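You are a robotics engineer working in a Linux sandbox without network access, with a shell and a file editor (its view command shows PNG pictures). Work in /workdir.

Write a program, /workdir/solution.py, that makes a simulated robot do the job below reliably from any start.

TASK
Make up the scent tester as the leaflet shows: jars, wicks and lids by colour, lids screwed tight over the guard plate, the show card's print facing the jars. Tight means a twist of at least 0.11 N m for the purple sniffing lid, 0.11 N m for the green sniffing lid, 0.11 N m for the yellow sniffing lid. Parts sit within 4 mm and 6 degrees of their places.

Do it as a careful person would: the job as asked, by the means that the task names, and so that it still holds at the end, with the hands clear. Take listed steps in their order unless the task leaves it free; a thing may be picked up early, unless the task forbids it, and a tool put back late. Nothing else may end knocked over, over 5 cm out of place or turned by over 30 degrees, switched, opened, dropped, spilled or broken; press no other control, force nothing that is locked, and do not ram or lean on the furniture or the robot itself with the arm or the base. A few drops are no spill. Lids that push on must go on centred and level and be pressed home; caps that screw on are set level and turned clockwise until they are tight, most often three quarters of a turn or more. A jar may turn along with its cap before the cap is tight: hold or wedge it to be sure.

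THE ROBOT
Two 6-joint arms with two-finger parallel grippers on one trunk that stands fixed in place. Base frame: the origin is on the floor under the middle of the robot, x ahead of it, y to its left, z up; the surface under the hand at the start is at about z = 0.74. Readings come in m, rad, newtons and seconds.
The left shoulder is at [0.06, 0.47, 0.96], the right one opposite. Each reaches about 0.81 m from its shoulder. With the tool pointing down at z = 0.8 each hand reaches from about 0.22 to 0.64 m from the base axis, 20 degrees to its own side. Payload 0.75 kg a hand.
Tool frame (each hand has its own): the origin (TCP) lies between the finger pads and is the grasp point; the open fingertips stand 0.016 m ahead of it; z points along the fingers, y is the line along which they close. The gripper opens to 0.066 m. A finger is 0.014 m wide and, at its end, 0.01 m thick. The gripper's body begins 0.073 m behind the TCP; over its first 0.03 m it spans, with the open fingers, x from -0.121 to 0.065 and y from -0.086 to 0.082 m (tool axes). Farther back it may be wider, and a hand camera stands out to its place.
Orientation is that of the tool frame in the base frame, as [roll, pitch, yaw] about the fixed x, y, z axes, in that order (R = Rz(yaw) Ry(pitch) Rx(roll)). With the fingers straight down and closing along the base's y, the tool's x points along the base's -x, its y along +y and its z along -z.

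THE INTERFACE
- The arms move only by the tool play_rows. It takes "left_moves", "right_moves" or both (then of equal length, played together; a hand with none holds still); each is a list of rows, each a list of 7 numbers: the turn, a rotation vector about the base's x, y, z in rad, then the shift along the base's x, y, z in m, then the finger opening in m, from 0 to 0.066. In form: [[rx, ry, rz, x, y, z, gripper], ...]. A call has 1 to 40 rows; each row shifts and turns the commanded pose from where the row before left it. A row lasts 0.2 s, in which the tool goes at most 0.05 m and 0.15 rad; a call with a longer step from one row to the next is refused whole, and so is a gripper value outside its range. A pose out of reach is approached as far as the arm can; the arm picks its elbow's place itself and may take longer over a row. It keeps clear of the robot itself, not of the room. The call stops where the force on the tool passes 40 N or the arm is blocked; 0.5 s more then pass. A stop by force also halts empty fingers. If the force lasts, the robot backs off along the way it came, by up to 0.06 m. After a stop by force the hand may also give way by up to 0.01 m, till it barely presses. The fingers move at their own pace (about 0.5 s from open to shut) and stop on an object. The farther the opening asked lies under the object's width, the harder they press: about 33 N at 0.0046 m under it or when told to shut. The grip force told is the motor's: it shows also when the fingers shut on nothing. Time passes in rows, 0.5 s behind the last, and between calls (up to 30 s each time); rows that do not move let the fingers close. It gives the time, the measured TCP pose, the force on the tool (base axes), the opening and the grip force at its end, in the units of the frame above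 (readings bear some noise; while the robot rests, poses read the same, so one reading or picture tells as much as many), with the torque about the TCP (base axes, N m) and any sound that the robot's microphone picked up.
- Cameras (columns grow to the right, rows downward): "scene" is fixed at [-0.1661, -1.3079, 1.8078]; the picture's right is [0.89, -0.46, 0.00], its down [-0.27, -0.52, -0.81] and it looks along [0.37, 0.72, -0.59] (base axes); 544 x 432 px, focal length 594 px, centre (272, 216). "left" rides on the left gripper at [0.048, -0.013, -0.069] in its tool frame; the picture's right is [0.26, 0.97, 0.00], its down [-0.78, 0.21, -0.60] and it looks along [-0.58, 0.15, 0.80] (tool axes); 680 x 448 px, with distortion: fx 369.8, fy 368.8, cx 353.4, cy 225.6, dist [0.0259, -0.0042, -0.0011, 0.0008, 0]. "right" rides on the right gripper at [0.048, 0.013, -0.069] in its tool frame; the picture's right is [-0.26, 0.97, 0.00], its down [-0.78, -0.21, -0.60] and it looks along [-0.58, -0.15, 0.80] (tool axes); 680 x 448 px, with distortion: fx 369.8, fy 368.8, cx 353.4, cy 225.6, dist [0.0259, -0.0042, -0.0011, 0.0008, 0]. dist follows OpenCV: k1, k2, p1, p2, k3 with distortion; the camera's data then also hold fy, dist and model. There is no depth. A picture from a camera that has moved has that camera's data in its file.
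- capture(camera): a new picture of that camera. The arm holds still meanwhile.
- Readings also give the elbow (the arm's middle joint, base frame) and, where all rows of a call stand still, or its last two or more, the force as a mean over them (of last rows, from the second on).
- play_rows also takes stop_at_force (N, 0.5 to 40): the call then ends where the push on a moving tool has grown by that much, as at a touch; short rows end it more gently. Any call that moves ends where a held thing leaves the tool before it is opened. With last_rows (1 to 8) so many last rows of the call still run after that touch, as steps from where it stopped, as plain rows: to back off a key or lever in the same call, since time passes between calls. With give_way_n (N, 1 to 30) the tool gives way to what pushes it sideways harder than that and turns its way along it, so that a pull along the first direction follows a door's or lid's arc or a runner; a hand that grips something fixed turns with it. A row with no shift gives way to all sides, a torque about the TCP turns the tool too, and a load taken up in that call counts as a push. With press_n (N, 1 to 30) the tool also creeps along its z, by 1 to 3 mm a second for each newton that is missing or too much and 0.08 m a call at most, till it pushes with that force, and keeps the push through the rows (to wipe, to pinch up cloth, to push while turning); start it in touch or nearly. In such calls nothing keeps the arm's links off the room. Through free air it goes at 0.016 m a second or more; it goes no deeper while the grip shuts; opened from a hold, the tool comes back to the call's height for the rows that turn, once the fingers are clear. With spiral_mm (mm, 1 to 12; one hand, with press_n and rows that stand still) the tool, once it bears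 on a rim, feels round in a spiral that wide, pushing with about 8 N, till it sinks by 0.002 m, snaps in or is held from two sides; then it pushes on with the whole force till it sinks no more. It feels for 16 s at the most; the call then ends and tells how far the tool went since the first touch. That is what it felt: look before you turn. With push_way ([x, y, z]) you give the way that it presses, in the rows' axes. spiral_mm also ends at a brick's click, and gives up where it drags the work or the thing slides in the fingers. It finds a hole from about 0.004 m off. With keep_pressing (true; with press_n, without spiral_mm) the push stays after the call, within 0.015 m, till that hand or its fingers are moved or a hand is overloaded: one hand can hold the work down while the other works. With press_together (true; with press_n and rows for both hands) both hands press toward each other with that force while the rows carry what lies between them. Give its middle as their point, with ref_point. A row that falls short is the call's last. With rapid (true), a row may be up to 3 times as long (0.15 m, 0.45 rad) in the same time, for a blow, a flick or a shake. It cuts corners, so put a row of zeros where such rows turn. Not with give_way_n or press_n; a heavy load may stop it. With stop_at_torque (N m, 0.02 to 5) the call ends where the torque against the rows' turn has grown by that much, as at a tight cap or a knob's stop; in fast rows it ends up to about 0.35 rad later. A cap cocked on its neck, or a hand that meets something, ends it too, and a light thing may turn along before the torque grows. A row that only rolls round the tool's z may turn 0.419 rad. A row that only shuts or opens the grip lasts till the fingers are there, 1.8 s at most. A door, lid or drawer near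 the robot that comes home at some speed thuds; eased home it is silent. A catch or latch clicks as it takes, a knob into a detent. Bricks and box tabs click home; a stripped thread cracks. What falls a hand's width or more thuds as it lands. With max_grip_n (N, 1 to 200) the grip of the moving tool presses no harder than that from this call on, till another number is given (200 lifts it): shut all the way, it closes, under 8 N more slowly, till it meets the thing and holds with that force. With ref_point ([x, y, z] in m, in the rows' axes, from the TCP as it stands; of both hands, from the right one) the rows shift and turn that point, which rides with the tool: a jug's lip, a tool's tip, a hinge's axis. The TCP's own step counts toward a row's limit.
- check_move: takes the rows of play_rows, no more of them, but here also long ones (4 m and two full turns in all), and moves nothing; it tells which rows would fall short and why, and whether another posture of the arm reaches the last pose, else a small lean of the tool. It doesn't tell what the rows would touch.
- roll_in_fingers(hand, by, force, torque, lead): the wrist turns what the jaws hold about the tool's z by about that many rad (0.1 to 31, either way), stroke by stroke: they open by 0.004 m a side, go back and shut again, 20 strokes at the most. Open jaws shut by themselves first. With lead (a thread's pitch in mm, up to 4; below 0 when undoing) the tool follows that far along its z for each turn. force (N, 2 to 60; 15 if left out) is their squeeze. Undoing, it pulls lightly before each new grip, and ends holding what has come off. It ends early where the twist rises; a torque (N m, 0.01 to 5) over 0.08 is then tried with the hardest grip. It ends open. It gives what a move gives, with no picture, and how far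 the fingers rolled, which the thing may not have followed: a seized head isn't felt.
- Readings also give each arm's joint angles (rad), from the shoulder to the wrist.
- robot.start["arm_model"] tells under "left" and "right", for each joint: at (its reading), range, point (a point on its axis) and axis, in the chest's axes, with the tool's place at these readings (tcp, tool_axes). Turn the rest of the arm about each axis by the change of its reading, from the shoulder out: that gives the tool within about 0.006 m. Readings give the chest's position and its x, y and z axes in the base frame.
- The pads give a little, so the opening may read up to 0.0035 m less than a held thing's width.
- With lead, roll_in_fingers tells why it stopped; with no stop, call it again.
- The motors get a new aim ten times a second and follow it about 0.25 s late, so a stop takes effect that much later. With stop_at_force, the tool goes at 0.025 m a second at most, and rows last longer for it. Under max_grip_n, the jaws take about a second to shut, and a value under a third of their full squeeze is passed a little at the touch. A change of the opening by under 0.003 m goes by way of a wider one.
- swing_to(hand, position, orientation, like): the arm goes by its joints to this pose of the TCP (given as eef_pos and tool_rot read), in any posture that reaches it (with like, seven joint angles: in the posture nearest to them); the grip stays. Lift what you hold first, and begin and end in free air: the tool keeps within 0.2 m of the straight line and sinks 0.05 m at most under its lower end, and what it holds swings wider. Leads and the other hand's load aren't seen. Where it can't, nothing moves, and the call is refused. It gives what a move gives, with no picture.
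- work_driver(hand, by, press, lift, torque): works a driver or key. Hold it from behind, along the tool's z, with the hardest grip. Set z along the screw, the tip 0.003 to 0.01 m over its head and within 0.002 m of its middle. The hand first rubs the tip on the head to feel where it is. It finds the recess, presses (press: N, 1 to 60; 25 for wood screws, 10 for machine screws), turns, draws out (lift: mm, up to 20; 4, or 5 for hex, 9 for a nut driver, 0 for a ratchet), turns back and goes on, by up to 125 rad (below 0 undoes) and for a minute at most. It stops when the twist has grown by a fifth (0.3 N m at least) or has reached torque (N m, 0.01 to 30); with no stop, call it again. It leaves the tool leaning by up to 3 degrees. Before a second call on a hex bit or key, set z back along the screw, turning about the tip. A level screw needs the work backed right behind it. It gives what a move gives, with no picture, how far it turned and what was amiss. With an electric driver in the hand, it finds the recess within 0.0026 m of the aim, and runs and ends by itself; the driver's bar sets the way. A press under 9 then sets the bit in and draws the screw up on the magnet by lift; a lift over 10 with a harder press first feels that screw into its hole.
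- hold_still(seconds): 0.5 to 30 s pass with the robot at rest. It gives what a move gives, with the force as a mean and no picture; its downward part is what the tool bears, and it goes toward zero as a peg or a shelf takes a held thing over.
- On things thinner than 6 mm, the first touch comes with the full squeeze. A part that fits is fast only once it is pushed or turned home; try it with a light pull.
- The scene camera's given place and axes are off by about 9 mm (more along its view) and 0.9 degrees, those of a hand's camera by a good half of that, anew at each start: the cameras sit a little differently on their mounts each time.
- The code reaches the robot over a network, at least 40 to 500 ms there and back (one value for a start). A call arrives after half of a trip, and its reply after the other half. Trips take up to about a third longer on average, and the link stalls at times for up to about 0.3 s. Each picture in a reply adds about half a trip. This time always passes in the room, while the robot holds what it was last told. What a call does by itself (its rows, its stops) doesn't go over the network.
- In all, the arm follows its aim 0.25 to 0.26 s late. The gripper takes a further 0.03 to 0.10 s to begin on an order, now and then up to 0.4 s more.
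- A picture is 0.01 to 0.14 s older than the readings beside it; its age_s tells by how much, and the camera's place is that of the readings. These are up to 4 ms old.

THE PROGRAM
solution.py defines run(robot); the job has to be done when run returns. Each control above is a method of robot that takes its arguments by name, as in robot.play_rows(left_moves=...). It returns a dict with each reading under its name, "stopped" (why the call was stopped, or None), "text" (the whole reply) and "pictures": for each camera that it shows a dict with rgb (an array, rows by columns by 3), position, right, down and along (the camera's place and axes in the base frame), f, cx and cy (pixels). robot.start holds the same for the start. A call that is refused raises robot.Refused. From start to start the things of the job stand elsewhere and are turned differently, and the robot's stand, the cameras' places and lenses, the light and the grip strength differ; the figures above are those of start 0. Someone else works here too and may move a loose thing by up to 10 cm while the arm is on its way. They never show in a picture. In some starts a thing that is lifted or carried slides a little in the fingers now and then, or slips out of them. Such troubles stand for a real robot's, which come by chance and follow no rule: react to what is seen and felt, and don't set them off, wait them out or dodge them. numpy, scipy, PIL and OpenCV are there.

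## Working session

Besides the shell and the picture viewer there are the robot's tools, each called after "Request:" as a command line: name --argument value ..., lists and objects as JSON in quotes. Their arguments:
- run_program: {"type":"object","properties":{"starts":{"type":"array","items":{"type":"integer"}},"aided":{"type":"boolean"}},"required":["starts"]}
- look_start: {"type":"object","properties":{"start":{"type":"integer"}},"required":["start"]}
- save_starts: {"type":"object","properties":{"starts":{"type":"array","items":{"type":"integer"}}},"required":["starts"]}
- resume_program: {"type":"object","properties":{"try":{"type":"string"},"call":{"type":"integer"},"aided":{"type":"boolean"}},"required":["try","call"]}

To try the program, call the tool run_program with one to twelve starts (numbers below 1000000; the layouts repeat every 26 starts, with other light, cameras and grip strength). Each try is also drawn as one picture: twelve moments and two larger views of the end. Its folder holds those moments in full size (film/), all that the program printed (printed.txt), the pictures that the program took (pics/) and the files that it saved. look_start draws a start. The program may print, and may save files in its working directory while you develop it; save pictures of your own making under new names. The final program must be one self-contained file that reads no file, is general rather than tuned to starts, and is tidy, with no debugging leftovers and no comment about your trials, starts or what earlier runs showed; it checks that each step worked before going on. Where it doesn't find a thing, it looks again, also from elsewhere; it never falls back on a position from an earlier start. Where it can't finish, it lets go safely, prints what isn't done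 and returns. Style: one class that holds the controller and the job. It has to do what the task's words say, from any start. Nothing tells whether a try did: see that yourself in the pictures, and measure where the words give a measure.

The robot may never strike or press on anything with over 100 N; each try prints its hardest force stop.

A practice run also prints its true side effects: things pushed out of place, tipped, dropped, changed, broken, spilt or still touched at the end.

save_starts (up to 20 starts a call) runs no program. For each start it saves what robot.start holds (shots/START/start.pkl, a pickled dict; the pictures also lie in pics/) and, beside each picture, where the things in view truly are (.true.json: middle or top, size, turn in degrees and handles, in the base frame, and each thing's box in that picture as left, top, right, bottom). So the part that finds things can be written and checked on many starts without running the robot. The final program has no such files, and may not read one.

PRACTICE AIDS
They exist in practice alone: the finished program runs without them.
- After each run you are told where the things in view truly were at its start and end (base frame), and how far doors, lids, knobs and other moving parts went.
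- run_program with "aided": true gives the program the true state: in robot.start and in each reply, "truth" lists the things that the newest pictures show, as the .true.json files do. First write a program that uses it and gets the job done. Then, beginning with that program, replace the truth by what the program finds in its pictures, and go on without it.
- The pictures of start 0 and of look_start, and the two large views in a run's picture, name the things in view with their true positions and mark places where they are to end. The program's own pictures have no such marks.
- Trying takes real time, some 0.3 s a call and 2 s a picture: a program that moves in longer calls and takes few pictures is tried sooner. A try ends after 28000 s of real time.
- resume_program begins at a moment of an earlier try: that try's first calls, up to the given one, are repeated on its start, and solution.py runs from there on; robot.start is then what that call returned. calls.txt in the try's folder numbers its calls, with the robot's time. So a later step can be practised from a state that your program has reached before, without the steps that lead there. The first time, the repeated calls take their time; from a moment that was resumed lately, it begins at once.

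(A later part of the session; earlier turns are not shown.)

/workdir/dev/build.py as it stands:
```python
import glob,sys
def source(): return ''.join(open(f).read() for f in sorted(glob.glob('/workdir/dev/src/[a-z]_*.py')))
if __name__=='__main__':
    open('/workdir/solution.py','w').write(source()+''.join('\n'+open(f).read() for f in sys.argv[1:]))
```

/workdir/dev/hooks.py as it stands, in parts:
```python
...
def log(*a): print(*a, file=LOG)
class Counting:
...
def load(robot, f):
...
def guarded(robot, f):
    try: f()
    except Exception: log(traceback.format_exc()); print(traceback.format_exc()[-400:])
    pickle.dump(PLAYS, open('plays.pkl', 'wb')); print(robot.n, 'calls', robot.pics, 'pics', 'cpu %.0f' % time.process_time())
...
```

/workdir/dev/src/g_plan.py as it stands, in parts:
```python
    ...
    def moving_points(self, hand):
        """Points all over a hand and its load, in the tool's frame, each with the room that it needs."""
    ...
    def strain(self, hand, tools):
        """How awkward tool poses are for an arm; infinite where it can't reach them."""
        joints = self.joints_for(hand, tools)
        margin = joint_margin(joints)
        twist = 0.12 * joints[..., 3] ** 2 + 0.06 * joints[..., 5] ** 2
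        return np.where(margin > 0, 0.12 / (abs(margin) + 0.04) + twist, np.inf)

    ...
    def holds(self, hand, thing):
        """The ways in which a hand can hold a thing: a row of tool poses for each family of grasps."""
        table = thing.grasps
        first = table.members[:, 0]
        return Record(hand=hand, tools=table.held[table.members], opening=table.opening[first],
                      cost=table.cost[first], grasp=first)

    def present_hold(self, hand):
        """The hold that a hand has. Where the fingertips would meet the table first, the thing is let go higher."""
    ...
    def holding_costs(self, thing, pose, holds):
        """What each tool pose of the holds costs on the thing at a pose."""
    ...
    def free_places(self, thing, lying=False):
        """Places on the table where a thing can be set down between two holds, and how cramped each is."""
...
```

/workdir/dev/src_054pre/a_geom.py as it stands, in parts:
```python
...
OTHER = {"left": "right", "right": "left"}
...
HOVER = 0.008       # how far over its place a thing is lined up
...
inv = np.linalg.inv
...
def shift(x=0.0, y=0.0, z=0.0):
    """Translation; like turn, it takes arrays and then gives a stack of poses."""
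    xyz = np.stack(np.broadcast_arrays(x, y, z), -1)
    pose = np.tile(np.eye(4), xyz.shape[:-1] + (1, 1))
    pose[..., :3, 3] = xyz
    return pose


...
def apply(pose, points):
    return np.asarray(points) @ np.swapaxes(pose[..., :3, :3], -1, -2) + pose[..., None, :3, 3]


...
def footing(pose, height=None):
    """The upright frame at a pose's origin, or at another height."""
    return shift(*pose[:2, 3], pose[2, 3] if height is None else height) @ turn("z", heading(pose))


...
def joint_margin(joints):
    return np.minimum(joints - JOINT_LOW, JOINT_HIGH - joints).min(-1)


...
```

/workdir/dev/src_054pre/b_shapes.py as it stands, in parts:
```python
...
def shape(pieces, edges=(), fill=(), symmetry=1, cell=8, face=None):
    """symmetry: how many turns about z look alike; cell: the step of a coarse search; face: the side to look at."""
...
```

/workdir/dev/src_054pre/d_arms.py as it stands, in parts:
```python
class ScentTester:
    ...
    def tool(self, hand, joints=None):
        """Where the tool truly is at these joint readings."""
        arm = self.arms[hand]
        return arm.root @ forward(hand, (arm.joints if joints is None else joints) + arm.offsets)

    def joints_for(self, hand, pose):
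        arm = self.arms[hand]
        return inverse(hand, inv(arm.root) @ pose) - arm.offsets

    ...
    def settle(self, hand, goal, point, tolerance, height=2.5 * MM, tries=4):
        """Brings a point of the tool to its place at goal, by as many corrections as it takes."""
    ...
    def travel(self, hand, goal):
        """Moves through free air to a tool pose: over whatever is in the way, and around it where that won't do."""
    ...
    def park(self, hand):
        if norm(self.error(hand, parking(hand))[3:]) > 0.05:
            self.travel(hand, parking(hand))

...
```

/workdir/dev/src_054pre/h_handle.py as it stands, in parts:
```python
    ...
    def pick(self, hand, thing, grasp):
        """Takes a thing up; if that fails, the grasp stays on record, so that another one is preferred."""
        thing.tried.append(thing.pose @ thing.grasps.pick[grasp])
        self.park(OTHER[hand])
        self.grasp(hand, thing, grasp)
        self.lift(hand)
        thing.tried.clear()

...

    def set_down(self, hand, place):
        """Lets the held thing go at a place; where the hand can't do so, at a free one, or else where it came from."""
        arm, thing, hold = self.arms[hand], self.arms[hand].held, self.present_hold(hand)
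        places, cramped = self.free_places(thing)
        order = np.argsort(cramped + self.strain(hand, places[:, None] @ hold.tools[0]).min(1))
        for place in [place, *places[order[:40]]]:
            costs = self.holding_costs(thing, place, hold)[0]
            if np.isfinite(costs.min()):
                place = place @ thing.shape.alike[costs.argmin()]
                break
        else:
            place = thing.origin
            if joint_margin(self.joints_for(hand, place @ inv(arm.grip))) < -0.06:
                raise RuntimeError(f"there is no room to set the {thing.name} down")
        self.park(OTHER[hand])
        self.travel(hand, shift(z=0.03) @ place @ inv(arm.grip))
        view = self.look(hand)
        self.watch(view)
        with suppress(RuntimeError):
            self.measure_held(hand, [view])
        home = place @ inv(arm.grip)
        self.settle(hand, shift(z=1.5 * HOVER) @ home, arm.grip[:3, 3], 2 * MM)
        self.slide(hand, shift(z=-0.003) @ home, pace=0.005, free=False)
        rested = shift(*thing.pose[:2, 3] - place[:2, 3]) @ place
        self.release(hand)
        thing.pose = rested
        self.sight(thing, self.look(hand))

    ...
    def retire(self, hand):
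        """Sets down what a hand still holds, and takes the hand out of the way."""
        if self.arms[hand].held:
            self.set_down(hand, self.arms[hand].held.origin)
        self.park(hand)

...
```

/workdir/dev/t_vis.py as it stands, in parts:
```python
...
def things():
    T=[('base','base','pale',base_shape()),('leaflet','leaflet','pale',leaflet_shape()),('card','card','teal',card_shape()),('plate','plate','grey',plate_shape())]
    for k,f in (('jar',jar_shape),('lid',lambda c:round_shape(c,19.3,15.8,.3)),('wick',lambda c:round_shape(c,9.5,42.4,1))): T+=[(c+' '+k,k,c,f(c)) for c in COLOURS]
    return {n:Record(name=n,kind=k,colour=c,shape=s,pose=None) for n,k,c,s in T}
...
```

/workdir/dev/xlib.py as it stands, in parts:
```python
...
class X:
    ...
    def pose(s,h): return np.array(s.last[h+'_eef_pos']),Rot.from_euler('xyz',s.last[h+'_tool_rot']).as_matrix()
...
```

```bash
cd /workdir/dev; python3 - <<'E'
p='src/h_handle.py'; s=open(p).read()
a=s.index('    def set_down(self'); b=s.index('        self.park(OTHER[hand])\n        self.travel(hand, shift(z=0.03) @ place')
new='''    def resting_place(self, hand, place):
        """Where the held thing can be let go: at place, at a free one, where it came from, or else just as it hangs."""
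        arm, thing, hold = self.arms[hand], self.arms[hand].held, self.present_hold(hand)
        places, cramped = self.free_places(thing)
        order = np.argsort(cramped + self.strain(hand, places[:, None] @ hold.tools[0]).min(1))
        for place in [place, *places[order[:40]]]:
            costs = self.holding_costs(thing, place, hold)[0]
            if np.isfinite(costs.min()):
                return place @ thing.shape.alike[costs.argmin()]
        if joint_margin(self.joints_for(hand, thing.origin @ inv(arm.grip))) > -0.06:
            return thing.origin
        lowest = apply(self.tool(hand), self.moving_points(hand)[:, :3])[:, 2].min()
        places = places @ inv(footing(thing.pose, lowest)) @ thing.pose
        return places[(cramped + self.strain(hand, places @ inv(arm.grip))).argmin()]

    def set_down(self, hand, place):
        """Lets the held thing go at a place, or at the next best one, and sees how it has come to rest."""
        arm, thing, place = self.arms[hand], self.arms[hand].held, self.resting_place(hand, place)
'''
s=s[:a]+new+s[b:]
old='''        home = place @ inv(arm.grip)
        self.settle(hand, shift(z=1.5 * HOVER) @ home'''
assert old in s
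s=s.replace(old,'''        home = place @ self.present_hold(hand).tools[0, 0]
        self.settle(hand, shift(z=1.5 * HOVER) @ home''')
open(p,'w').write(s)
E
sed -n '/^def footing/,/^def about/p' src/a_geom.py; cat x5.py | head -20
cat > x6.py <<'E'
def run(robot):
    robot = Counting(robot)
    def f():
        s = load(robot, '056_start600026/ck_0258.pkl'); t = s.things['plate']
        t.origin = pickle.load(open('/workdir/runs/056_start600026/ck_0248.pkl', 'rb'))['poses']['plate']
        s.holding_costs = lambda thing, pose, holds: np.full(holds.tools.shape[:2], np.inf)
        s.retire('right'); log('retired', t.pose); print('held', s.arms['right'].held, t.pose[:3, 3])
    guarded(robot, f)
E
python3 build.py hooks.py x6.py; awk 'length>120' src/*.py | wc -l
```

```text
def footing(pose, height=None):
    """The upright frame at a pose's origin, or at another height."""
    return shift(*pose[:2, 3], pose[2, 3] if height is None else height) @ turn("z", heading(pose))


def about(point, pose):
_low0 = ScentTester.lower
def _low(s, hand, home):
    def tr(tag):
        if s.arms[hand].held.kind != 'card': return
        t = s.robot.capture(camera='scene')['truth']; t = t['things'] if isinstance(t, dict) else t
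        s.robot.pics -= 1
        b, c = [[x for x in t if k in x['name']] for k in ('tester base', 'show card')]
        log('TRUTH', tag, b and {k: b[0][k] for k in ('centre', 'yaw')}, c and {k: c[0][k] for k in c[0] if k in ('centre', 'yaw', 'tilt', 'quat', 'axes')}, 'EST', st(as_step(inv(s.goal(s.things['card'])) @ s.things['card'].pose)))
    tr('before'); r = _low0(s, hand, home); tr('after'); return r
ScentTester.lower = _low
0
```

Request:
resume_program --try "056_start600026" --call 258

```text
start 600026: the program ran to its end; ended at 465 s after 11 calls; force stops 0; side effects: none; picture: runs/057_start600026/film.png
truly, at the start (base frame, m): tester base middle [0.49, -0.106, 0.754], turned -90.0 degrees; purple scent jar middle [0.602, 0.023, 0.77], turned 31.0 degrees; purple scent wick middle [0.522, 0.057, 0.762], turned -107.0 degrees; green scent jar middle [0.416, 0.06, 0.77], turned -157.0 degrees; green scent wick middle [0.554, 0.146, 0.762], turned 137.0 degrees; yellow scent jar middle [0.492, 0.137, 0.77], turned 20.0 degrees; yellow scent wick middle [0.358, 0.2, 0.762], turned 134.0 degrees; guard plate middle [0.608, -0.138, 0.747], turned -87.0 degrees; teal show card middle [0.586, -0.345, 0.801], turned -90.0 degrees; purple sniffing lid middle [0.492, -0.435, 0.748], turned -51.0 degrees; green sniffing lid middle [0.407, -0.26, 0.748], turned -88.0 degrees; yellow sniffing lid middle [0.472, -0.36, 0.748], turned 161.0 degrees; small left-foot grey bear slipper middle [0.387, 0.361, 0.773], turned -88.0 degrees; purple size ticket middle [0.541, 0.355, 0.767], turned -90.0 degrees; card holder middle [0.587, -0.345, 0.752], turned -90.0 degrees; grey size ticket middle [0.577, 0.355, 0.767], turned -90.0 degrees
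truly, at the end (base frame, m): tester base middle [0.49, -0.106, 0.754], turned -90.0 degrees; purple scent jar middle [0.48, -0.04, 0.782], turned 0.0 degrees; purple scent wick middle [0.482, -0.041, 0.788], turned -118.0 degrees; green scent jar middle [0.48, -0.106, 0.782], turned -90.0 degrees; green scent wick middle [0.478, -0.106, 0.788], turned 79.0 degrees; yellow scent jar middle [0.48, -0.172, 0.782], turned 0.0 degrees; yellow scent wick middle [0.481, -0.171, 0.788], turned 85.0 degrees; guard plate middle [0.357, -0.003, 0.747], turned -91.0 degrees; teal show card middle [0.586, -0.345, 0.801], turned -90.0 degrees; purple sniffing lid middle [0.492, -0.435, 0.748], turned -51.0 degrees; green sniffing lid middle [0.407, -0.26, 0.748], turned -88.0 degrees; yellow sniffing lid middle [0.472, -0.36, 0.748], turned 161.0 degrees; small right-foot purple rabbit slipper middle [0.387, 0.458, 0.768], turned 85.0 degrees; small left-foot grey bear slipper middle [0.387, 0.361, 0.773], turned -88.0 degrees; purple size ticket middle [0.541, 0.355, 0.767], turned -90.0 degrees; long carton tray middle [0.387, 0.7, 0.753], turned -90.0 degrees
held None [  0.36  -0.00   0.74]
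269 calls 2 pics cpu 5
```

```bash
cd /workdir/dev; python3 build.py; cp /workdir/solution.py final_058.py; cp -r src src_058; diff final_053.py final_058.py; python3 -m pyflakes /workdir/solution.py 2>&1 | head -3; grep -n "def hand_points" -A3 /workdir/solution.py
```

```text
1331a1332
>         """The hold that a hand has. Where the fingertips would meet the table first, the thing is let go higher."""
1333,1334c1334,1338
<         return Record(hand=hand, tools=arm.held.shape.alike[None] @ inv(arm.grip),
<                       opening=np.array([arm.opening + 0.012]), cost=np.zeros(1), grasp=[None])
---
>         opening = round(arm.opening + 0.012, 3)
>         tips = apply(inv(arm.grip), hand_points(opening)[:12, :3])
>         tool = shift(z=max(MM - tips[:, 2].min(), 0)) @ inv(arm.grip)
>         return Record(hand=hand, tools=arm.held.shape.alike[None] @ tool, opening=np.array([opening]),
>                       cost=np.zeros(1), grasp=[None])
1581,1582c1585,1586
<     def set_down(self, hand, place):
<         """Lets the held thing go at a place; where the hand can't do so, at a free one, or else where it came from."""
---
>     def resting_place(self, hand, place):
>         """Where the held thing can be let go: at place, at a free one, where it came from, or else just as it hangs."""
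1589,1594c1593,1602
<                 place = place @ thing.shape.alike[costs.argmin()]
<                 break
<         else:
<             place = thing.origin
<             if joint_margin(self.joints_for(hand, place @ inv(arm.grip))) < -0.06:
<                 raise RuntimeError(f"there is no room to set the {thing.name} down")
---
>                 return place @ thing.shape.alike[costs.argmin()]
>         if joint_margin(self.joints_for(hand, thing.origin @ inv(arm.grip))) > -0.06:
>             return thing.origin
>         lowest = apply(self.tool(hand), self.moving_points(hand)[:, :3])[:, 2].min()
>         places = places @ inv(footing(thing.pose, lowest)) @ thing.pose
>         return places[(cramped + self.strain(hand, places @ inv(arm.grip))).argmin()]
> 
>     def set_down(self, hand, place):
>         """Lets the held thing go at a place, or at the next best one, and sees how it has come to rest."""
>         arm, thing, place = self.arms[hand], self.arms[hand].held, self.resting_place(hand, place)
1601c1609
<         home = place @ inv(arm.grip)
---
>         home = place @ self.present_hold(hand).tools[0, 0]
python3.13: No module named pyflakes
387:def hand_points(opening):
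388-    """Points all over the hand, each with the room that it needs beyond its own place."""
389-    cuts = [[np.interp(-z, [-cut[0] for cut in FINGER], column) for column in zip(*FINGER)]
390-            for z in (17, 8, -3, -15, -28, -41, -52, -70)]
```

Request:
run_program --starts '[600026,700022,699998,699999,700000,700001,700002,700003,700004,700005,700006,700007]'

```text
start 600026: the program ran to its end; ended at 1051 s after 597 calls; force stops 0; side effects: none; picture: runs/058_start600026/film.png
truly, at the start (base frame, m): tester base middle [0.49, -0.106, 0.754], turned -90.0 degrees; purple scent jar middle [0.602, 0.023, 0.77], turned 31.0 degrees; purple scent wick middle [0.522, 0.057, 0.762], turned -107.0 degrees; green scent jar middle [0.416, 0.06, 0.77], turned -157.0 degrees; green scent wick middle [0.554, 0.146, 0.762], turned 137.0 degrees; yellow scent jar middle [0.492, 0.137, 0.77], turned 20.0 degrees; yellow scent wick middle [0.358, 0.2, 0.762], turned 134.0 degrees; guard plate middle [0.608, -0.138, 0.747], turned -87.0 degrees; teal show card middle [0.586, -0.345, 0.801], turned -90.0 degrees; purple sniffing lid middle [0.492, -0.435, 0.748], turned -51.0 degrees; green sniffing lid middle [0.407, -0.26, 0.748], turned -88.0 degrees; yellow sniffing lid middle [0.472, -0.36, 0.748], turned 161.0 degrees; small left-foot grey bear slipper middle [0.387, 0.361, 0.773], turned -88.0 degrees; purple size ticket middle [0.541, 0.355, 0.767], turned -90.0 degrees; card holder middle [0.587, -0.345, 0.752], turned -90.0 degrees; grey size ticket middle [0.577, 0.355, 0.767], turned -90.0 degrees
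truly, at the end (base frame, m): tester base middle [0.489, -0.106, 0.754], turned -91.0 degrees; purple scent jar middle [0.48, -0.04, 0.782], turned 0.0 degrees; green scent jar middle [0.479, -0.106, 0.782], turned -92.0 degrees; yellow scent jar middle [0.478, -0.172, 0.782], turned -92.0 degrees; guard plate middle [0.479, -0.105, 0.792], turned -91.0 degrees; teal show card middle [0.545, -0.107, 0.807], turned -91.0 degrees; purple sniffing lid middle [0.48, -0.04, 0.809], turned 45.0 degrees; green sniffing lid middle [0.479, -0.106, 0.809], turned -62.0 degrees; yellow sniffing lid middle [0.478, -0.172, 0.809], turned 138.0 degrees; small right-foot purple rabbit slipper middle [0.387, 0.458, 0.768], turned 85.0 degrees; small left-foot grey bear slipper middle [0.387, 0.361, 0.773], turned -88.0 degrees; purple size ticket middle [0.541, 0.355, 0.767], turned -90.0 degrees; long carton tray middle [0.387, 0.7, 0.753], turned -90.0 degrees; grey size ticket middle [0.577, 0.355, 0.767], turned -90.0 degrees; card holder middle [0.585, -0.345, 0.752], turned -90.0 degrees; deep shelf board middle [0.397, -0.738, 0.753], turned -90.0 degrees
The scent tester is made up.

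start 700022: the program ran to its end; ended at 1062 s after 592 calls; force stops 0; side effects: none; picture: runs/058_start700022/film.png
truly, at the start (base frame, m): tester base middle [0.489, -0.106, 0.754], turned -90.0 degrees; purple scent jar middle [0.602, 0.023, 0.77], turned 31.0 degrees; purple scent wick middle [0.522, 0.057, 0.762], turned -107.0 degrees; green scent jar middle [0.416, 0.06, 0.77], turned -157.0 degrees; green scent wick middle [0.554, 0.146, 0.762], turned 137.0 degrees; yellow scent jar middle [0.492, 0.137, 0.77], turned 20.0 degrees; yellow scent wick middle [0.358, 0.2, 0.762], turned 134.0 degrees; guard plate middle [0.608, -0.139, 0.747], turned -87.0 degrees; teal show card middle [0.586, -0.345, 0.801], turned -90.0 degrees; purple sniffing lid middle [0.492, -0.436, 0.748], turned -51.0 degrees; green sniffing lid middle [0.407, -0.26, 0.748], turned -88.0 degrees; yellow sniffing lid middle [0.472, -0.36, 0.748], turned 161.0 degrees; card holder middle [0.587, -0.345, 0.752], turned -90.0 degrees; tester leaflet middle [0.776, -0.164, 0.873], turned -84.0 degrees; small left-foot grey bear slipper middle [0.387, 0.361, 0.773], turned -88.0 degrees
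truly, at the end (base frame, m): tester base middle [0.489, -0.106, 0.754], turned -90.0 degrees; purple scent jar middle [0.479, -0.04, 0.782], turned -1.0 degrees; green scent jar middle [0.479, -0.106, 0.782], turned -92.0 degrees; yellow scent jar middle [0.479, -0.172, 0.782], turned -2.0 degrees; guard plate middle [0.48, -0.106, 0.792], turned -90.0 degrees; teal show card middle [0.545, -0.106, 0.807], turned -90.0 degrees; purple sniffing lid middle [0.479, -0.04, 0.809], turned 68.0 degrees; green sniffing lid middle [0.479, -0.106, 0.809], turned -62.0 degrees; yellow sniffing lid middle [0.479, -0.172, 0.809], turned 135.0 degrees; small right-foot purple rabbit slipper middle [0.388, 0.458, 0.768], turned 85.0 degrees; small left-foot grey bear slipper middle [0.387, 0.361, 0.773], turned -88.0 degrees; purple size ticket middle [0.541, 0.355, 0.767], turned -90.0 degrees; long carton tray middle [0.387, 0.7, 0.753], turned -90.0 degrees; grey size ticket middle [0.577, 0.355, 0.767], turned -90.0 degrees; card holder middle [0.585, -0.345, 0.752], turned -90.0 degrees; deep shelf board middle [0.396, -0.738, 0.753], turned -90.0 degrees
The scent tester is made up.

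start 699998: the program ran to its end; ended at 1125 s after 581 calls; force stops 0; side effects: none; picture: runs/058_start699998/film.png
truly, at the start (base frame, m): tester base middle [0.45, -0.097, 0.754], turned -103.0 degrees; purple scent jar middle [0.62, 0.035, 0.77], turned 151.0 degrees; purple scent wick middle [0.658, 0.201, 0.762], turned -153.0 degrees; green scent jar middle [0.417, 0.098, 0.77], turned 68.0 degrees; green scent wick middle [0.693, 0.093, 0.762], turned -21.0 degrees; yellow scent jar middle [0.499, 0.128, 0.77], turned 97.0 degrees; yellow scent wick middle [0.486, 0.187, 0.762], turned 163.0 degrees; guard plate middle [0.623, -0.122, 0.747], turned -72.0 degrees; teal show card middle [0.625, -0.375, 0.801], turned -106.0 degrees; purple sniffing lid middle [0.481, -0.365, 0.748], turned 87.0 degrees; green sniffing lid middle [0.471, -0.257, 0.748], turned 76.0 degrees; yellow sniffing lid middle [0.365, -0.322, 0.748], turned 116.0 degrees; card holder middle [0.626, -0.376, 0.752], turned -106.0 degrees; small left-foot grey bear slipper middle [0.387, 0.361, 0.773], turned -88.0 degrees; tester leaflet middle [0.819, -0.165, 0.873], turned -91.0 degrees; grey size ticket middle [0.577, 0.355, 0.767], turned -90.0 degrees
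truly, at the end (base frame, m): tester base middle [0.45, -0.097, 0.754], turned -102.0 degrees; purple scent jar middle [0.455, -0.031, 0.782], turned 167.0 degrees; green scent jar middle [0.44, -0.095, 0.782], turned 76.0 degrees; yellow scent jar middle [0.426, -0.159, 0.782], turned -14.0 degrees; guard plate middle [0.44, -0.095, 0.792], turned -103.0 degrees; teal show card middle [0.504, -0.109, 0.807], turned -102.0 degrees; purple sniffing lid middle [0.455, -0.031, 0.809], turned 134.0 degrees; green sniffing lid middle [0.44, -0.095, 0.809], turned 117.0 degrees; yellow sniffing lid middle [0.426, -0.159, 0.809], turned 137.0 degrees; deep shelf board middle [0.396, -0.738, 0.753], turned -90.0 degrees
The scent tester is made up.

start 699999: the program ran to its end; ended at 1039 s after 573 calls; force stops 0; side effects: none; picture: runs/058_start699999/film.png
truly, at the start (base frame, m): tester base middle [0.417, 0.061, 0.754], turned -87.0 degrees; purple scent jar middle [0.627, 0.214, 0.77], turned -129.0 degrees; purple scent wick middle [0.534, 0.261, 0.762], turned 129.0 degrees; green scent jar middle [0.339, 0.272, 0.77], turned 177.0 degrees; green scent wick middle [0.536, 0.344, 0.762], turned 124.0 degrees; yellow scent jar middle [0.471, 0.219, 0.77], turned -62.0 degrees; yellow scent wick middle [0.412, 0.244, 0.762], turned 55.0 degrees; guard plate middle [0.607, 0.04, 0.747], turned -70.0 degrees; teal show card middle [0.601, -0.172, 0.801], turned -81.0 degrees; purple sniffing lid middle [0.429, -0.255, 0.748], turned -12.0 degrees; green sniffing lid middle [0.478, -0.131, 0.748], turned 36.0 degrees; yellow sniffing lid middle [0.361, -0.145, 0.748], turned 22.0 degrees; small left-foot grey bear slipper middle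 [0.387, 0.511, 0.773], turned -88.0 degrees; card holder middle [0.602, -0.172, 0.752], turned -81.0 degrees; purple size ticket middle [0.541, 0.505, 0.767], turned -90.0 degrees; grey size ticket middle [0.577, 0.505, 0.767], turned -90.0 degrees
truly, at the end (base frame, m): tester base middle [0.417, 0.062, 0.754], turned -87.0 degrees; purple scent jar middle [0.403, 0.127, 0.782], turned -177.0 degrees; green scent jar middle [0.407, 0.061, 0.782], turned 92.0 degrees; yellow scent jar middle [0.411, -0.005, 0.782], turned -88.0 degrees; guard plate middle [0.406, 0.062, 0.792], turned -86.0 degrees; teal show card middle [0.472, 0.065, 0.807], turned -87.0 degrees; purple sniffing lid middle [0.403, 0.127, 0.809], turned 75.0 degrees; green sniffing lid middle [0.407, 0.061, 0.809], turned 88.0 degrees; yellow sniffing lid middle [0.411, -0.005, 0.809], turned 46.0 degrees; small left-foot grey bear slipper middle [0.387, 0.511, 0.773], turned -88.0 degrees; small right-foot purple rabbit slipper middle [0.388, 0.608, 0.768], turned 85.0 degrees; deep shelf board middle [0.396, -0.588, 0.753], turned -90.0 degrees; purple size ticket middle [0.541, 0.505, 0.767], turned -90.0 degrees; grey size ticket middle [0.577, 0.505, 0.767], turned -90.0 degrees; shallow shelf board middle [0.531, -0.588, 0.753], turned -90.0 degrees; ticket holder middle [0.595, 0.505, 0.75], turned -90.0 degrees
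Hitch: the purple lid won't go into its place.
Hitch: the purple lid won't go into its place.
The scent tester is made up.

start 700000: the program ran to its end; ended at 1050 s after 552 calls; force stops 0; side effects: none; picture: runs/058_start700000/film.png
truly, at the start (base frame, m): tester base middle [0.457, 0.034, 0.754], turned -83.0 degrees; purple scent jar middle [0.517, 0.242, 0.77], turned -95.0 degrees; purple scent wick middle [0.419, 0.359, 0.762], turned 108.0 degrees; green scent jar middle [0.398, 0.303, 0.77], turned -12.0 degrees; green scent wick middle [0.595, 0.307, 0.762], turned 28.0 degrees; yellow scent jar middle [0.481, 0.183, 0.77], turned -177.0 degrees; yellow scent wick middle [0.46, 0.356, 0.762], turned -68.0 degrees; guard plate middle [0.656, 0.058, 0.747], turned 95.0 degrees; teal show card middle [0.632, -0.231, 0.801], turned -111.0 degrees; purple sniffing lid middle [0.418, -0.292, 0.748], turned 6.0 degrees; green sniffing lid middle [0.46, -0.178, 0.748], turned 73.0 degrees; yellow sniffing lid middle [0.376, -0.168, 0.748], turned 112.0 degrees; small left-foot grey bear slipper middle [0.387, 0.511, 0.773], turned -88.0 degrees; purple size ticket middle [0.541, 0.505, 0.767], turned -90.0 degrees; grey size ticket middle [0.577, 0.505, 0.767], turned -90.0 degrees; pink size ticket middle [0.613, 0.505, 0.767], turned -90.0 degrees
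truly, at the end (base frame, m): tester base middle [0.457, 0.033, 0.754], turned -84.0 degrees; green scent jar middle [0.446, 0.032, 0.782], turned -83.0 degrees; guard plate middle [0.446, 0.033, 0.792], turned 96.0 degrees; teal show card middle [0.516, 0.04, 0.807], turned -84.0 degrees; purple sniffing lid middle [0.439, 0.098, 0.809], turned 109.0 degrees; green sniffing lid middle [0.446, 0.032, 0.809], turned 143.0 degrees; yellow sniffing lid middle [0.454, -0.033, 0.809], turned 137.0 degrees; small left-foot grey bear slipper middle [0.387, 0.511, 0.773], turned -88.0 degrees; small right-foot purple rabbit slipper middle [0.388, 0.608, 0.768], turned 85.0 degrees; deep shelf board middle [0.396, -0.588, 0.753], turned -90.0 degrees; purple size ticket middle [0.541, 0.505, 0.767], turned -90.0 degrees; shallow shelf board middle [0.531, -0.588, 0.753], turned -90.0 degrees; grey size ticket middle [0.577, 0.505, 0.767], turned -90.0 degrees
The scent tester is made up.

start 700001: the program ran to its end; ended at 980 s after 541 calls; force stops 0; side effects: none; picture: runs/058_start700001/film.png
truly, at the start (base frame, m): tester base middle [0.435, -0.055, 0.754], turned 44.0 degrees; purple scent jar middle [0.56, 0.102, 0.77], turned -172.0 degrees; purple scent wick middle [0.627, 0.119, 0.762], turned 113.0 degrees; green scent jar middle [0.456, 0.204, 0.77], turned -38.0 degrees; green scent wick middle [0.685, 0.121, 0.762], turned 148.0 degrees; yellow scent jar middle [0.444, 0.121, 0.77], turned 160.0 degrees; yellow scent wick middle [0.512, 0.181, 0.762], turned 80.0 degrees; guard plate middle [0.65, -0.077, 0.747], turned -102.0 degrees; teal show card middle [0.637, -0.309, 0.801], turned -90.0 degrees; purple sniffing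 lid middle [0.352, -0.272, 0.748], turned 137.0 degrees; green sniffing lid middle [0.564, -0.243, 0.748], turned -38.0 degrees; yellow sniffing lid middle [0.47, -0.256, 0.748], turned 170.0 degrees; small left-foot grey bear slipper middle [0.387, 0.411, 0.773], turned -88.0 degrees; pink size ticket middle [0.613, 0.405, 0.767], turned -90.0 degrees; ticket holder middle [0.595, 0.405, 0.75], turned -90.0 degrees; card holder middle [0.638, -0.309, 0.752], turned -90.0 degrees
truly, at the end (base frame, m): tester base middle [0.435, -0.055, 0.754], turned 44.0 degrees; purple scent jar middle [0.395, -0.108, 0.782], turned 134.0 degrees; green scent jar middle [0.442, -0.062, 0.782], turned -136.0 degrees; yellow scent jar middle [0.489, -0.016, 0.782], turned 133.0 degrees; guard plate middle [0.442, -0.061, 0.792], turned -136.0 degrees; teal show card middle [0.396, -0.015, 0.807], turned 44.0 degrees; purple sniffing lid middle [0.395, -0.108, 0.809], turned 162.0 degrees; green sniffing lid middle [0.442, -0.062, 0.809], turned -7.0 degrees; yellow sniffing lid middle [0.489, -0.016, 0.809], turned 138.0 degrees; small left-foot grey bear slipper middle [0.387, 0.411, 0.773], turned -88.0 degrees; purple size ticket middle [0.541, 0.405, 0.767], turned -90.0 degrees; deep shelf board middle [0.397, -0.688, 0.753], turned -90.0 degrees; grey size ticket middle [0.577, 0.405, 0.767], turned -90.0 degrees; ticket holder middle [0.595, 0.405, 0.75], turned -90.0 degrees; pink size ticket middle [0.613, 0.405, 0.767], turned -90.0 degrees
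The scent tester is made up.

start 700002: the program ran to its end; ended at 1176 s after 638 calls; force stops 0; side effects: none; picture: runs/058_start700002/film.png
truly, at the start (base frame, m): tester base middle [0.448, -0.035, 0.754], turned 85.0 degrees; purple scent jar middle [0.659, 0.216, 0.77], turned 54.0 degrees; purple scent wick middle [0.591, 0.175, 0.762], turned -137.0 degrees; green scent jar middle [0.373, 0.125, 0.77], turned 0.0 degrees; green scent wick middle [0.501, 0.243, 0.762], turned 113.0 degrees; yellow scent jar middle [0.666, 0.12, 0.77], turned -14.0 degrees; yellow scent wick middle [0.336, 0.189, 0.762], turned -122.0 degrees; guard plate middle [0.59, -0.008, 0.747], turned -86.0 degrees; teal show card middle [0.659, -0.226, 0.801], turned -89.0 degrees; purple sniffing lid middle [0.368, -0.308, 0.748], turned 87.0 degrees; green sniffing lid middle [0.367, -0.196, 0.748], turned 128.0 degrees; yellow sniffing lid middle [0.525, -0.238, 0.748], turned -63.0 degrees; card holder middle [0.66, -0.226, 0.752], turned -89.0 degrees; small left-foot grey bear slipper middle [0.387, 0.461, 0.773], turned -88.0 degrees
truly, at the end (base frame, m): tester base middle [0.448, -0.035, 0.754], turned 85.0 degrees; green scent jar middle [0.458, -0.036, 0.782], turned -95.0 degrees; yellow scent jar middle [0.464, 0.03, 0.782], turned -96.0 degrees; guard plate middle [0.458, -0.036, 0.792], turned -95.0 degrees; teal show card middle [0.39, -0.031, 0.807], turned 85.0 degrees; purple sniffing lid middle [0.453, -0.101, 0.809], turned 70.0 degrees; green sniffing lid middle [0.458, -0.036, 0.809], turned 138.0 degrees; yellow sniffing lid middle [0.464, 0.03, 0.809], turned -64.0 degrees; deep shelf board middle [0.396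, -0.638, 0.753], turned -90.0 degrees; purple size ticket middle [0.541, 0.455, 0.767], turned -90.0 degrees; grey size ticket middle [0.577, 0.455, 0.767], turned -90.0 degrees; ticket holder middle [0.595, 0.455, 0.75], turned -90.0 degrees; pink size ticket middle [0.613, 0.455, 0.767], turned -90.0 degrees; shallow shelf board middle [0.531, -0.638, 0.753], turned -90.0 degrees
Hitch: the plate doesn't sit right.
The scent tester is made up.

start 700003: the program ran to its end; ended at 1460 s after 730 calls; force stops 0; side effects: none; picture: runs/058_start700003/film.png
truly, at the start (base frame, m): tester base middle [0.501, -0.092, 0.754], turned 178.0 degrees; purple scent jar middle [0.673, 0.085, 0.77], turned 76.0 degrees; purple scent wick middle [0.576, 0.174, 0.762], turned 62.0 degrees; green scent jar middle [0.452, 0.105, 0.77], turned -156.0 degrees; green scent wick middle [0.673, 0.159, 0.762], turned 64.0 degrees; yellow scent jar middle [0.546, 0.081, 0.77], turned -143.0 degrees; yellow scent wick middle [0.48, 0.167, 0.762], turned 37.0 degrees; guard plate middle [0.679, -0.161, 0.747], turned -102.0 degrees; teal show card middle [0.687, -0.373, 0.801], turned -88.0 degrees; purple sniffing lid middle [0.526, -0.365, 0.748], turned -124.0 degrees; green sniffing lid middle [0.553, -0.254, 0.748], turned -75.0 degrees; yellow sniffing lid middle [0.469, -0.291, 0.748], turned 78.0 degrees; long carton tray middle [0.487, 0.7, 0.753], turned -90.0 degrees; small right-foot purple rabbit slipper middle [0.488, 0.458, 0.768], turned 85.0 degrees; small left-foot grey bear slipper middle [0.487, 0.361, 0.773], turned -88.0 degrees; card holder middle [0.688, -0.373, 0.752], turned -88.0 degrees
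truly, at the end (base frame, m): tester base middle [0.501, -0.092, 0.754], turned 178.0 degrees; purple scent jar middle [0.567, -0.085, 0.782], turned 88.0 degrees; green scent jar middle [0.501, -0.082, 0.782], turned 178.0 degrees; yellow scent jar middle [0.435, -0.08, 0.782], turned 177.0 degrees; guard plate middle [0.502, -0.082, 0.792], turned 179.0 degrees; teal show card middle [0.499, -0.153, 0.807], turned 178.0 degrees; purple sniffing lid middle [0.567, -0.085, 0.809], turned -19.0 degrees; green sniffing lid middle [0.501, -0.082, 0.809], turned 41.0 degrees; yellow sniffing lid middle [0.435, -0.08, 0.809], turned 118.0 degrees; small left-foot grey bear slipper middle [0.487, 0.361, 0.773], turned -88.0 degrees
Hitch: the green lid isn't where it was.
The scent tester is made up.

start 700004: the program ran to its end; ended at 1147 s after 584 calls; force stops 0; side effects: none; picture: runs/058_start700004/film.png
truly, at the start (base frame, m): tester base middle [0.471, -0.078, 0.754], turned -92.0 degrees; purple scent jar middle [0.627, 0.215, 0.77], turned 154.0 degrees; purple scent wick middle [0.491, 0.192, 0.762], turned -39.0 degrees; green scent jar middle [0.405, 0.068, 0.77], turned 178.0 degrees; green scent wick middle [0.541, 0.241, 0.762], turned 153.0 degrees; yellow scent jar middle [0.433, 0.142, 0.77], turned 7.0 degrees; yellow scent wick middle [0.543, 0.159, 0.762], turned 0.0 degrees; guard plate middle [0.604, -0.007, 0.747], turned -88.0 degrees; teal show card middle [0.575, -0.357, 0.801], turned -94.0 degrees; purple sniffing lid middle [0.437, -0.314, 0.748], turned 159.0 degrees; green sniffing lid middle [0.587, -0.221, 0.748], turned 105.0 degrees; yellow sniffing lid middle [0.393, -0.22, 0.748], turned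 -168.0 degrees; card holder middle [0.577, -0.357, 0.752], turned -94.0 degrees
truly, at the end (base frame, m): tester base middle [0.471, -0.078, 0.754], turned -92.0 degrees; purple scent jar middle [0.463, -0.011, 0.782], turned 87.0 degrees; green scent jar middle [0.461, -0.077, 0.782], turned 177.0 degrees; yellow scent jar middle [0.459, -0.143, 0.782], turned -3.0 degrees; guard plate middle [0.46, -0.076, 0.792], turned -91.0 degrees; teal show card middle [0.526, -0.079, 0.807], turned -92.0 degrees; purple sniffing lid middle [0.463, -0.011, 0.809], turned -91.0 degrees; green sniffing lid middle [0.461, -0.077, 0.809], turned -145.0 degrees; yellow sniffing lid middle [0.459, -0.143, 0.809], turned -168.0 degrees; deep shelf board middle [0.396, -0.688, 0.753], turned -90.0 degrees; card holder middle [0.574, -0.357, 0.752], turned -94.0 degrees
The scent tester is made up.

start 700005: the program ran to its end; ended at 975 s after 546 calls; force stops 0; side effects: none; picture: runs/058_start700005/film.png
truly, at the start (base frame, m): tester base middle [0.438, -0.029, 0.754], turned 136.0 degrees; purple scent jar middle [0.641, 0.184, 0.77], turned 30.0 degrees; purple scent wick middle [0.651, 0.266, 0.762], turned 134.0 degrees; green scent jar middle [0.396, 0.13, 0.77], turned 175.0 degrees; green scent wick middle [0.51, 0.161, 0.762], turned 42.0 degrees; yellow scent jar middle [0.429, 0.205, 0.77], turned 98.0 degrees; yellow scent wick middle [0.45, 0.265, 0.762], turned 0.0 degrees; guard plate middle [0.598, 0.017, 0.747], turned -92.0 degrees; teal show card middle [0.617, -0.267, 0.801], turned -98.0 degrees; purple sniffing lid middle [0.437, -0.316, 0.748], turned 14.0 degrees; green sniffing lid middle [0.49, -0.218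, 0.748], turned 134.0 degrees; yellow sniffing lid middle [0.403, -0.219, 0.748], turned 120.0 degrees
truly, at the end (base frame, m): tester base middle [0.438, -0.029, 0.754], turned 136.0 degrees; purple scent jar middle [0.492, -0.068, 0.782], turned -45.0 degrees; green scent jar middle [0.445, -0.022, 0.782], turned 135.0 degrees; yellow scent jar middle [0.398, 0.024, 0.782], turned 44.0 degrees; guard plate middle [0.444, -0.022, 0.792], turned -45.0 degrees; teal show card middle [0.395, -0.072, 0.807], turned 136.0 degrees; purple sniffing lid middle [0.492, -0.068, 0.809], turned 75.0 degrees; green sniffing lid middle [0.445, -0.022, 0.809], turned 159.0 degrees; yellow sniffing lid middle [0.398, 0.024, 0.809], turned 160.0 degrees; deep shelf board middle [0.396, -0.638, 0.753], turned -90.0 degrees; ticket holder middle [0.595, 0.455, 0.75], turned -90.0 degrees; shallow shelf board middle [0.531, -0.638, 0.753], turned -90.0 degrees
Hitch: the purple jar isn't where it was.
The scent tester is made up.

start 700006: the program ran to its end; ended at 1256 s after 540 calls; force stops 0; side effects: none; picture: runs/058_start700006/film.png
truly, at the start (base frame, m): tester base middle [0.465, -0.058, 0.754], turned -72.0 degrees; purple scent jar middle [0.667, 0.096, 0.77], turned -46.0 degrees; purple scent wick middle [0.659, 0.157, 0.762], turned 37.0 degrees; green scent jar middle [0.437, 0.14, 0.77], turned -36.0 degrees; green scent wick middle [0.567, 0.21, 0.762], turned -90.0 degrees; yellow scent jar middle [0.551, 0.138, 0.77], turned -74.0 degrees; yellow scent wick middle [0.43, 0.256, 0.762], turned 84.0 degrees; guard plate middle [0.654, -0.056, 0.747], turned 74.0 degrees; teal show card middle [0.638, -0.275, 0.801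], turned -79.0 degrees; purple sniffing lid middle [0.539, -0.339, 0.748], turned -72.0 degrees; green sniffing lid middle [0.51, -0.251, 0.748], turned -175.0 degrees; yellow sniffing lid middle [0.441, -0.295, 0.748], turned 105.0 degrees; small left-foot grey bear slipper middle [0.437, 0.411, 0.773], turned -88.0 degrees
truly, at the end (base frame, m): tester base middle [0.464, -0.058, 0.754], turned -72.0 degrees; purple scent jar middle [0.435, 0.002, 0.782], turned -73.0 degrees; green scent jar middle [0.455, -0.061, 0.782], turned -74.0 degrees; yellow scent jar middle [0.475, -0.124, 0.782], turned 16.0 degrees; guard plate middle [0.454, -0.061, 0.792], turned 108.0 degrees; teal show card middle [0.519, -0.04, 0.807], turned -72.0 degrees; purple sniffing lid middle [0.435, 0.002, 0.809], turned 0.0 degrees; green sniffing lid middle [0.455, -0.061, 0.809], turned -131.0 degrees; yellow sniffing lid middle [0.475, -0.124, 0.809], turned 131.0 degrees; purple size ticket middle [0.591, 0.405, 0.767], turned -90.0 degrees; deep shelf board middle [0.447, -0.688, 0.753], turned -90.0 degrees
Hitch: the green jar isn't where it was.
The scent tester is made up.

start 700007: the program ran to its end; ended at 1060 s after 554 calls; force stops 0; side effects: none; picture: runs/058_start700007/film.png
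truly, at the start (base frame, m): tester base middle [0.463, -0.105, 0.754], turned -87.0 degrees; purple scent jar middle [0.657, 0.143, 0.77], turned 114.0 degrees; purple scent wick middle [0.447, 0.181, 0.762], turned -66.0 degrees; green scent jar middle [0.391, 0.062, 0.77], turned -133.0 degrees; green scent wick middle [0.538, 0.133, 0.762], turned 50.0 degrees; yellow scent jar middle [0.478, 0.072, 0.77], turned -104.0 degrees; yellow scent wick middle [0.333, 0.186, 0.762], turned 117.0 degrees; guard plate middle [0.626, -0.019, 0.747], turned 100.0 degrees; teal show card middle [0.626, -0.229, 0.801], turned -77.0 degrees; purple sniffing lid middle [0.428, -0.255, 0.748], turned 22.0 degrees; green sniffing lid middle [0.509, -0.322, 0.748], turned -39.0 degrees; yellow sniffing lid middle [0.352, -0.172, 0.748], turned -100.0 degrees; small left-foot grey bear slipper middle [0.387, 0.411, 0.773], turned -88.0 degrees; card holder middle [0.627, -0.229, 0.752], turned -77.0 degrees; purple size ticket middle [0.541, 0.405, 0.767], turned -90.0 degrees
truly, at the end (base frame, m): tester base middle [0.463, -0.105, 0.754], turned -87.0 degrees; purple scent jar middle [0.449, -0.04, 0.782], turned -176.0 degrees; green scent jar middle [0.453, -0.106, 0.782], turned -178.0 degrees; yellow scent jar middle [0.457, -0.172, 0.782], turned -178.0 degrees; guard plate middle [0.452, -0.104, 0.792], turned 93.0 degrees; teal show card middle [0.523, -0.101, 0.807], turned -87.0 degrees; purple sniffing lid middle [0.449, -0.04, 0.809], turned 53.0 degrees; green sniffing lid middle [0.453, -0.106, 0.809], turned 18.0 degrees; yellow sniffing lid middle [0.457, -0.172, 0.809], turned -96.0 degrees; small left-foot grey bear slipper middle [0.387, 0.411,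 0.773], turned -88.0 degrees; small right-foot purple rabbit slipper middle [0.387, 0.508, 0.768], turned 85.0 degrees; purple size ticket middle [0.541, 0.405, 0.767], turned -90.0 degrees; deep shelf board middle [0.397, -0.688, 0.753], turned -90.0 degrees; grey size ticket middle [0.577, 0.405, 0.767], turned -90.0 degrees; ticket holder middle [0.595, 0.405, 0.75], turned -90.0 degrees; pink size ticket middle [0.613, 0.405, 0.767], turned -90.0 degrees
The scent tester is made up.
```

```bash
cd /workdir/dev; cmp final_058.py /workdir/solution.py && echo same; ls -d ../runs/059* 2>/dev/null
```

```text
same
```

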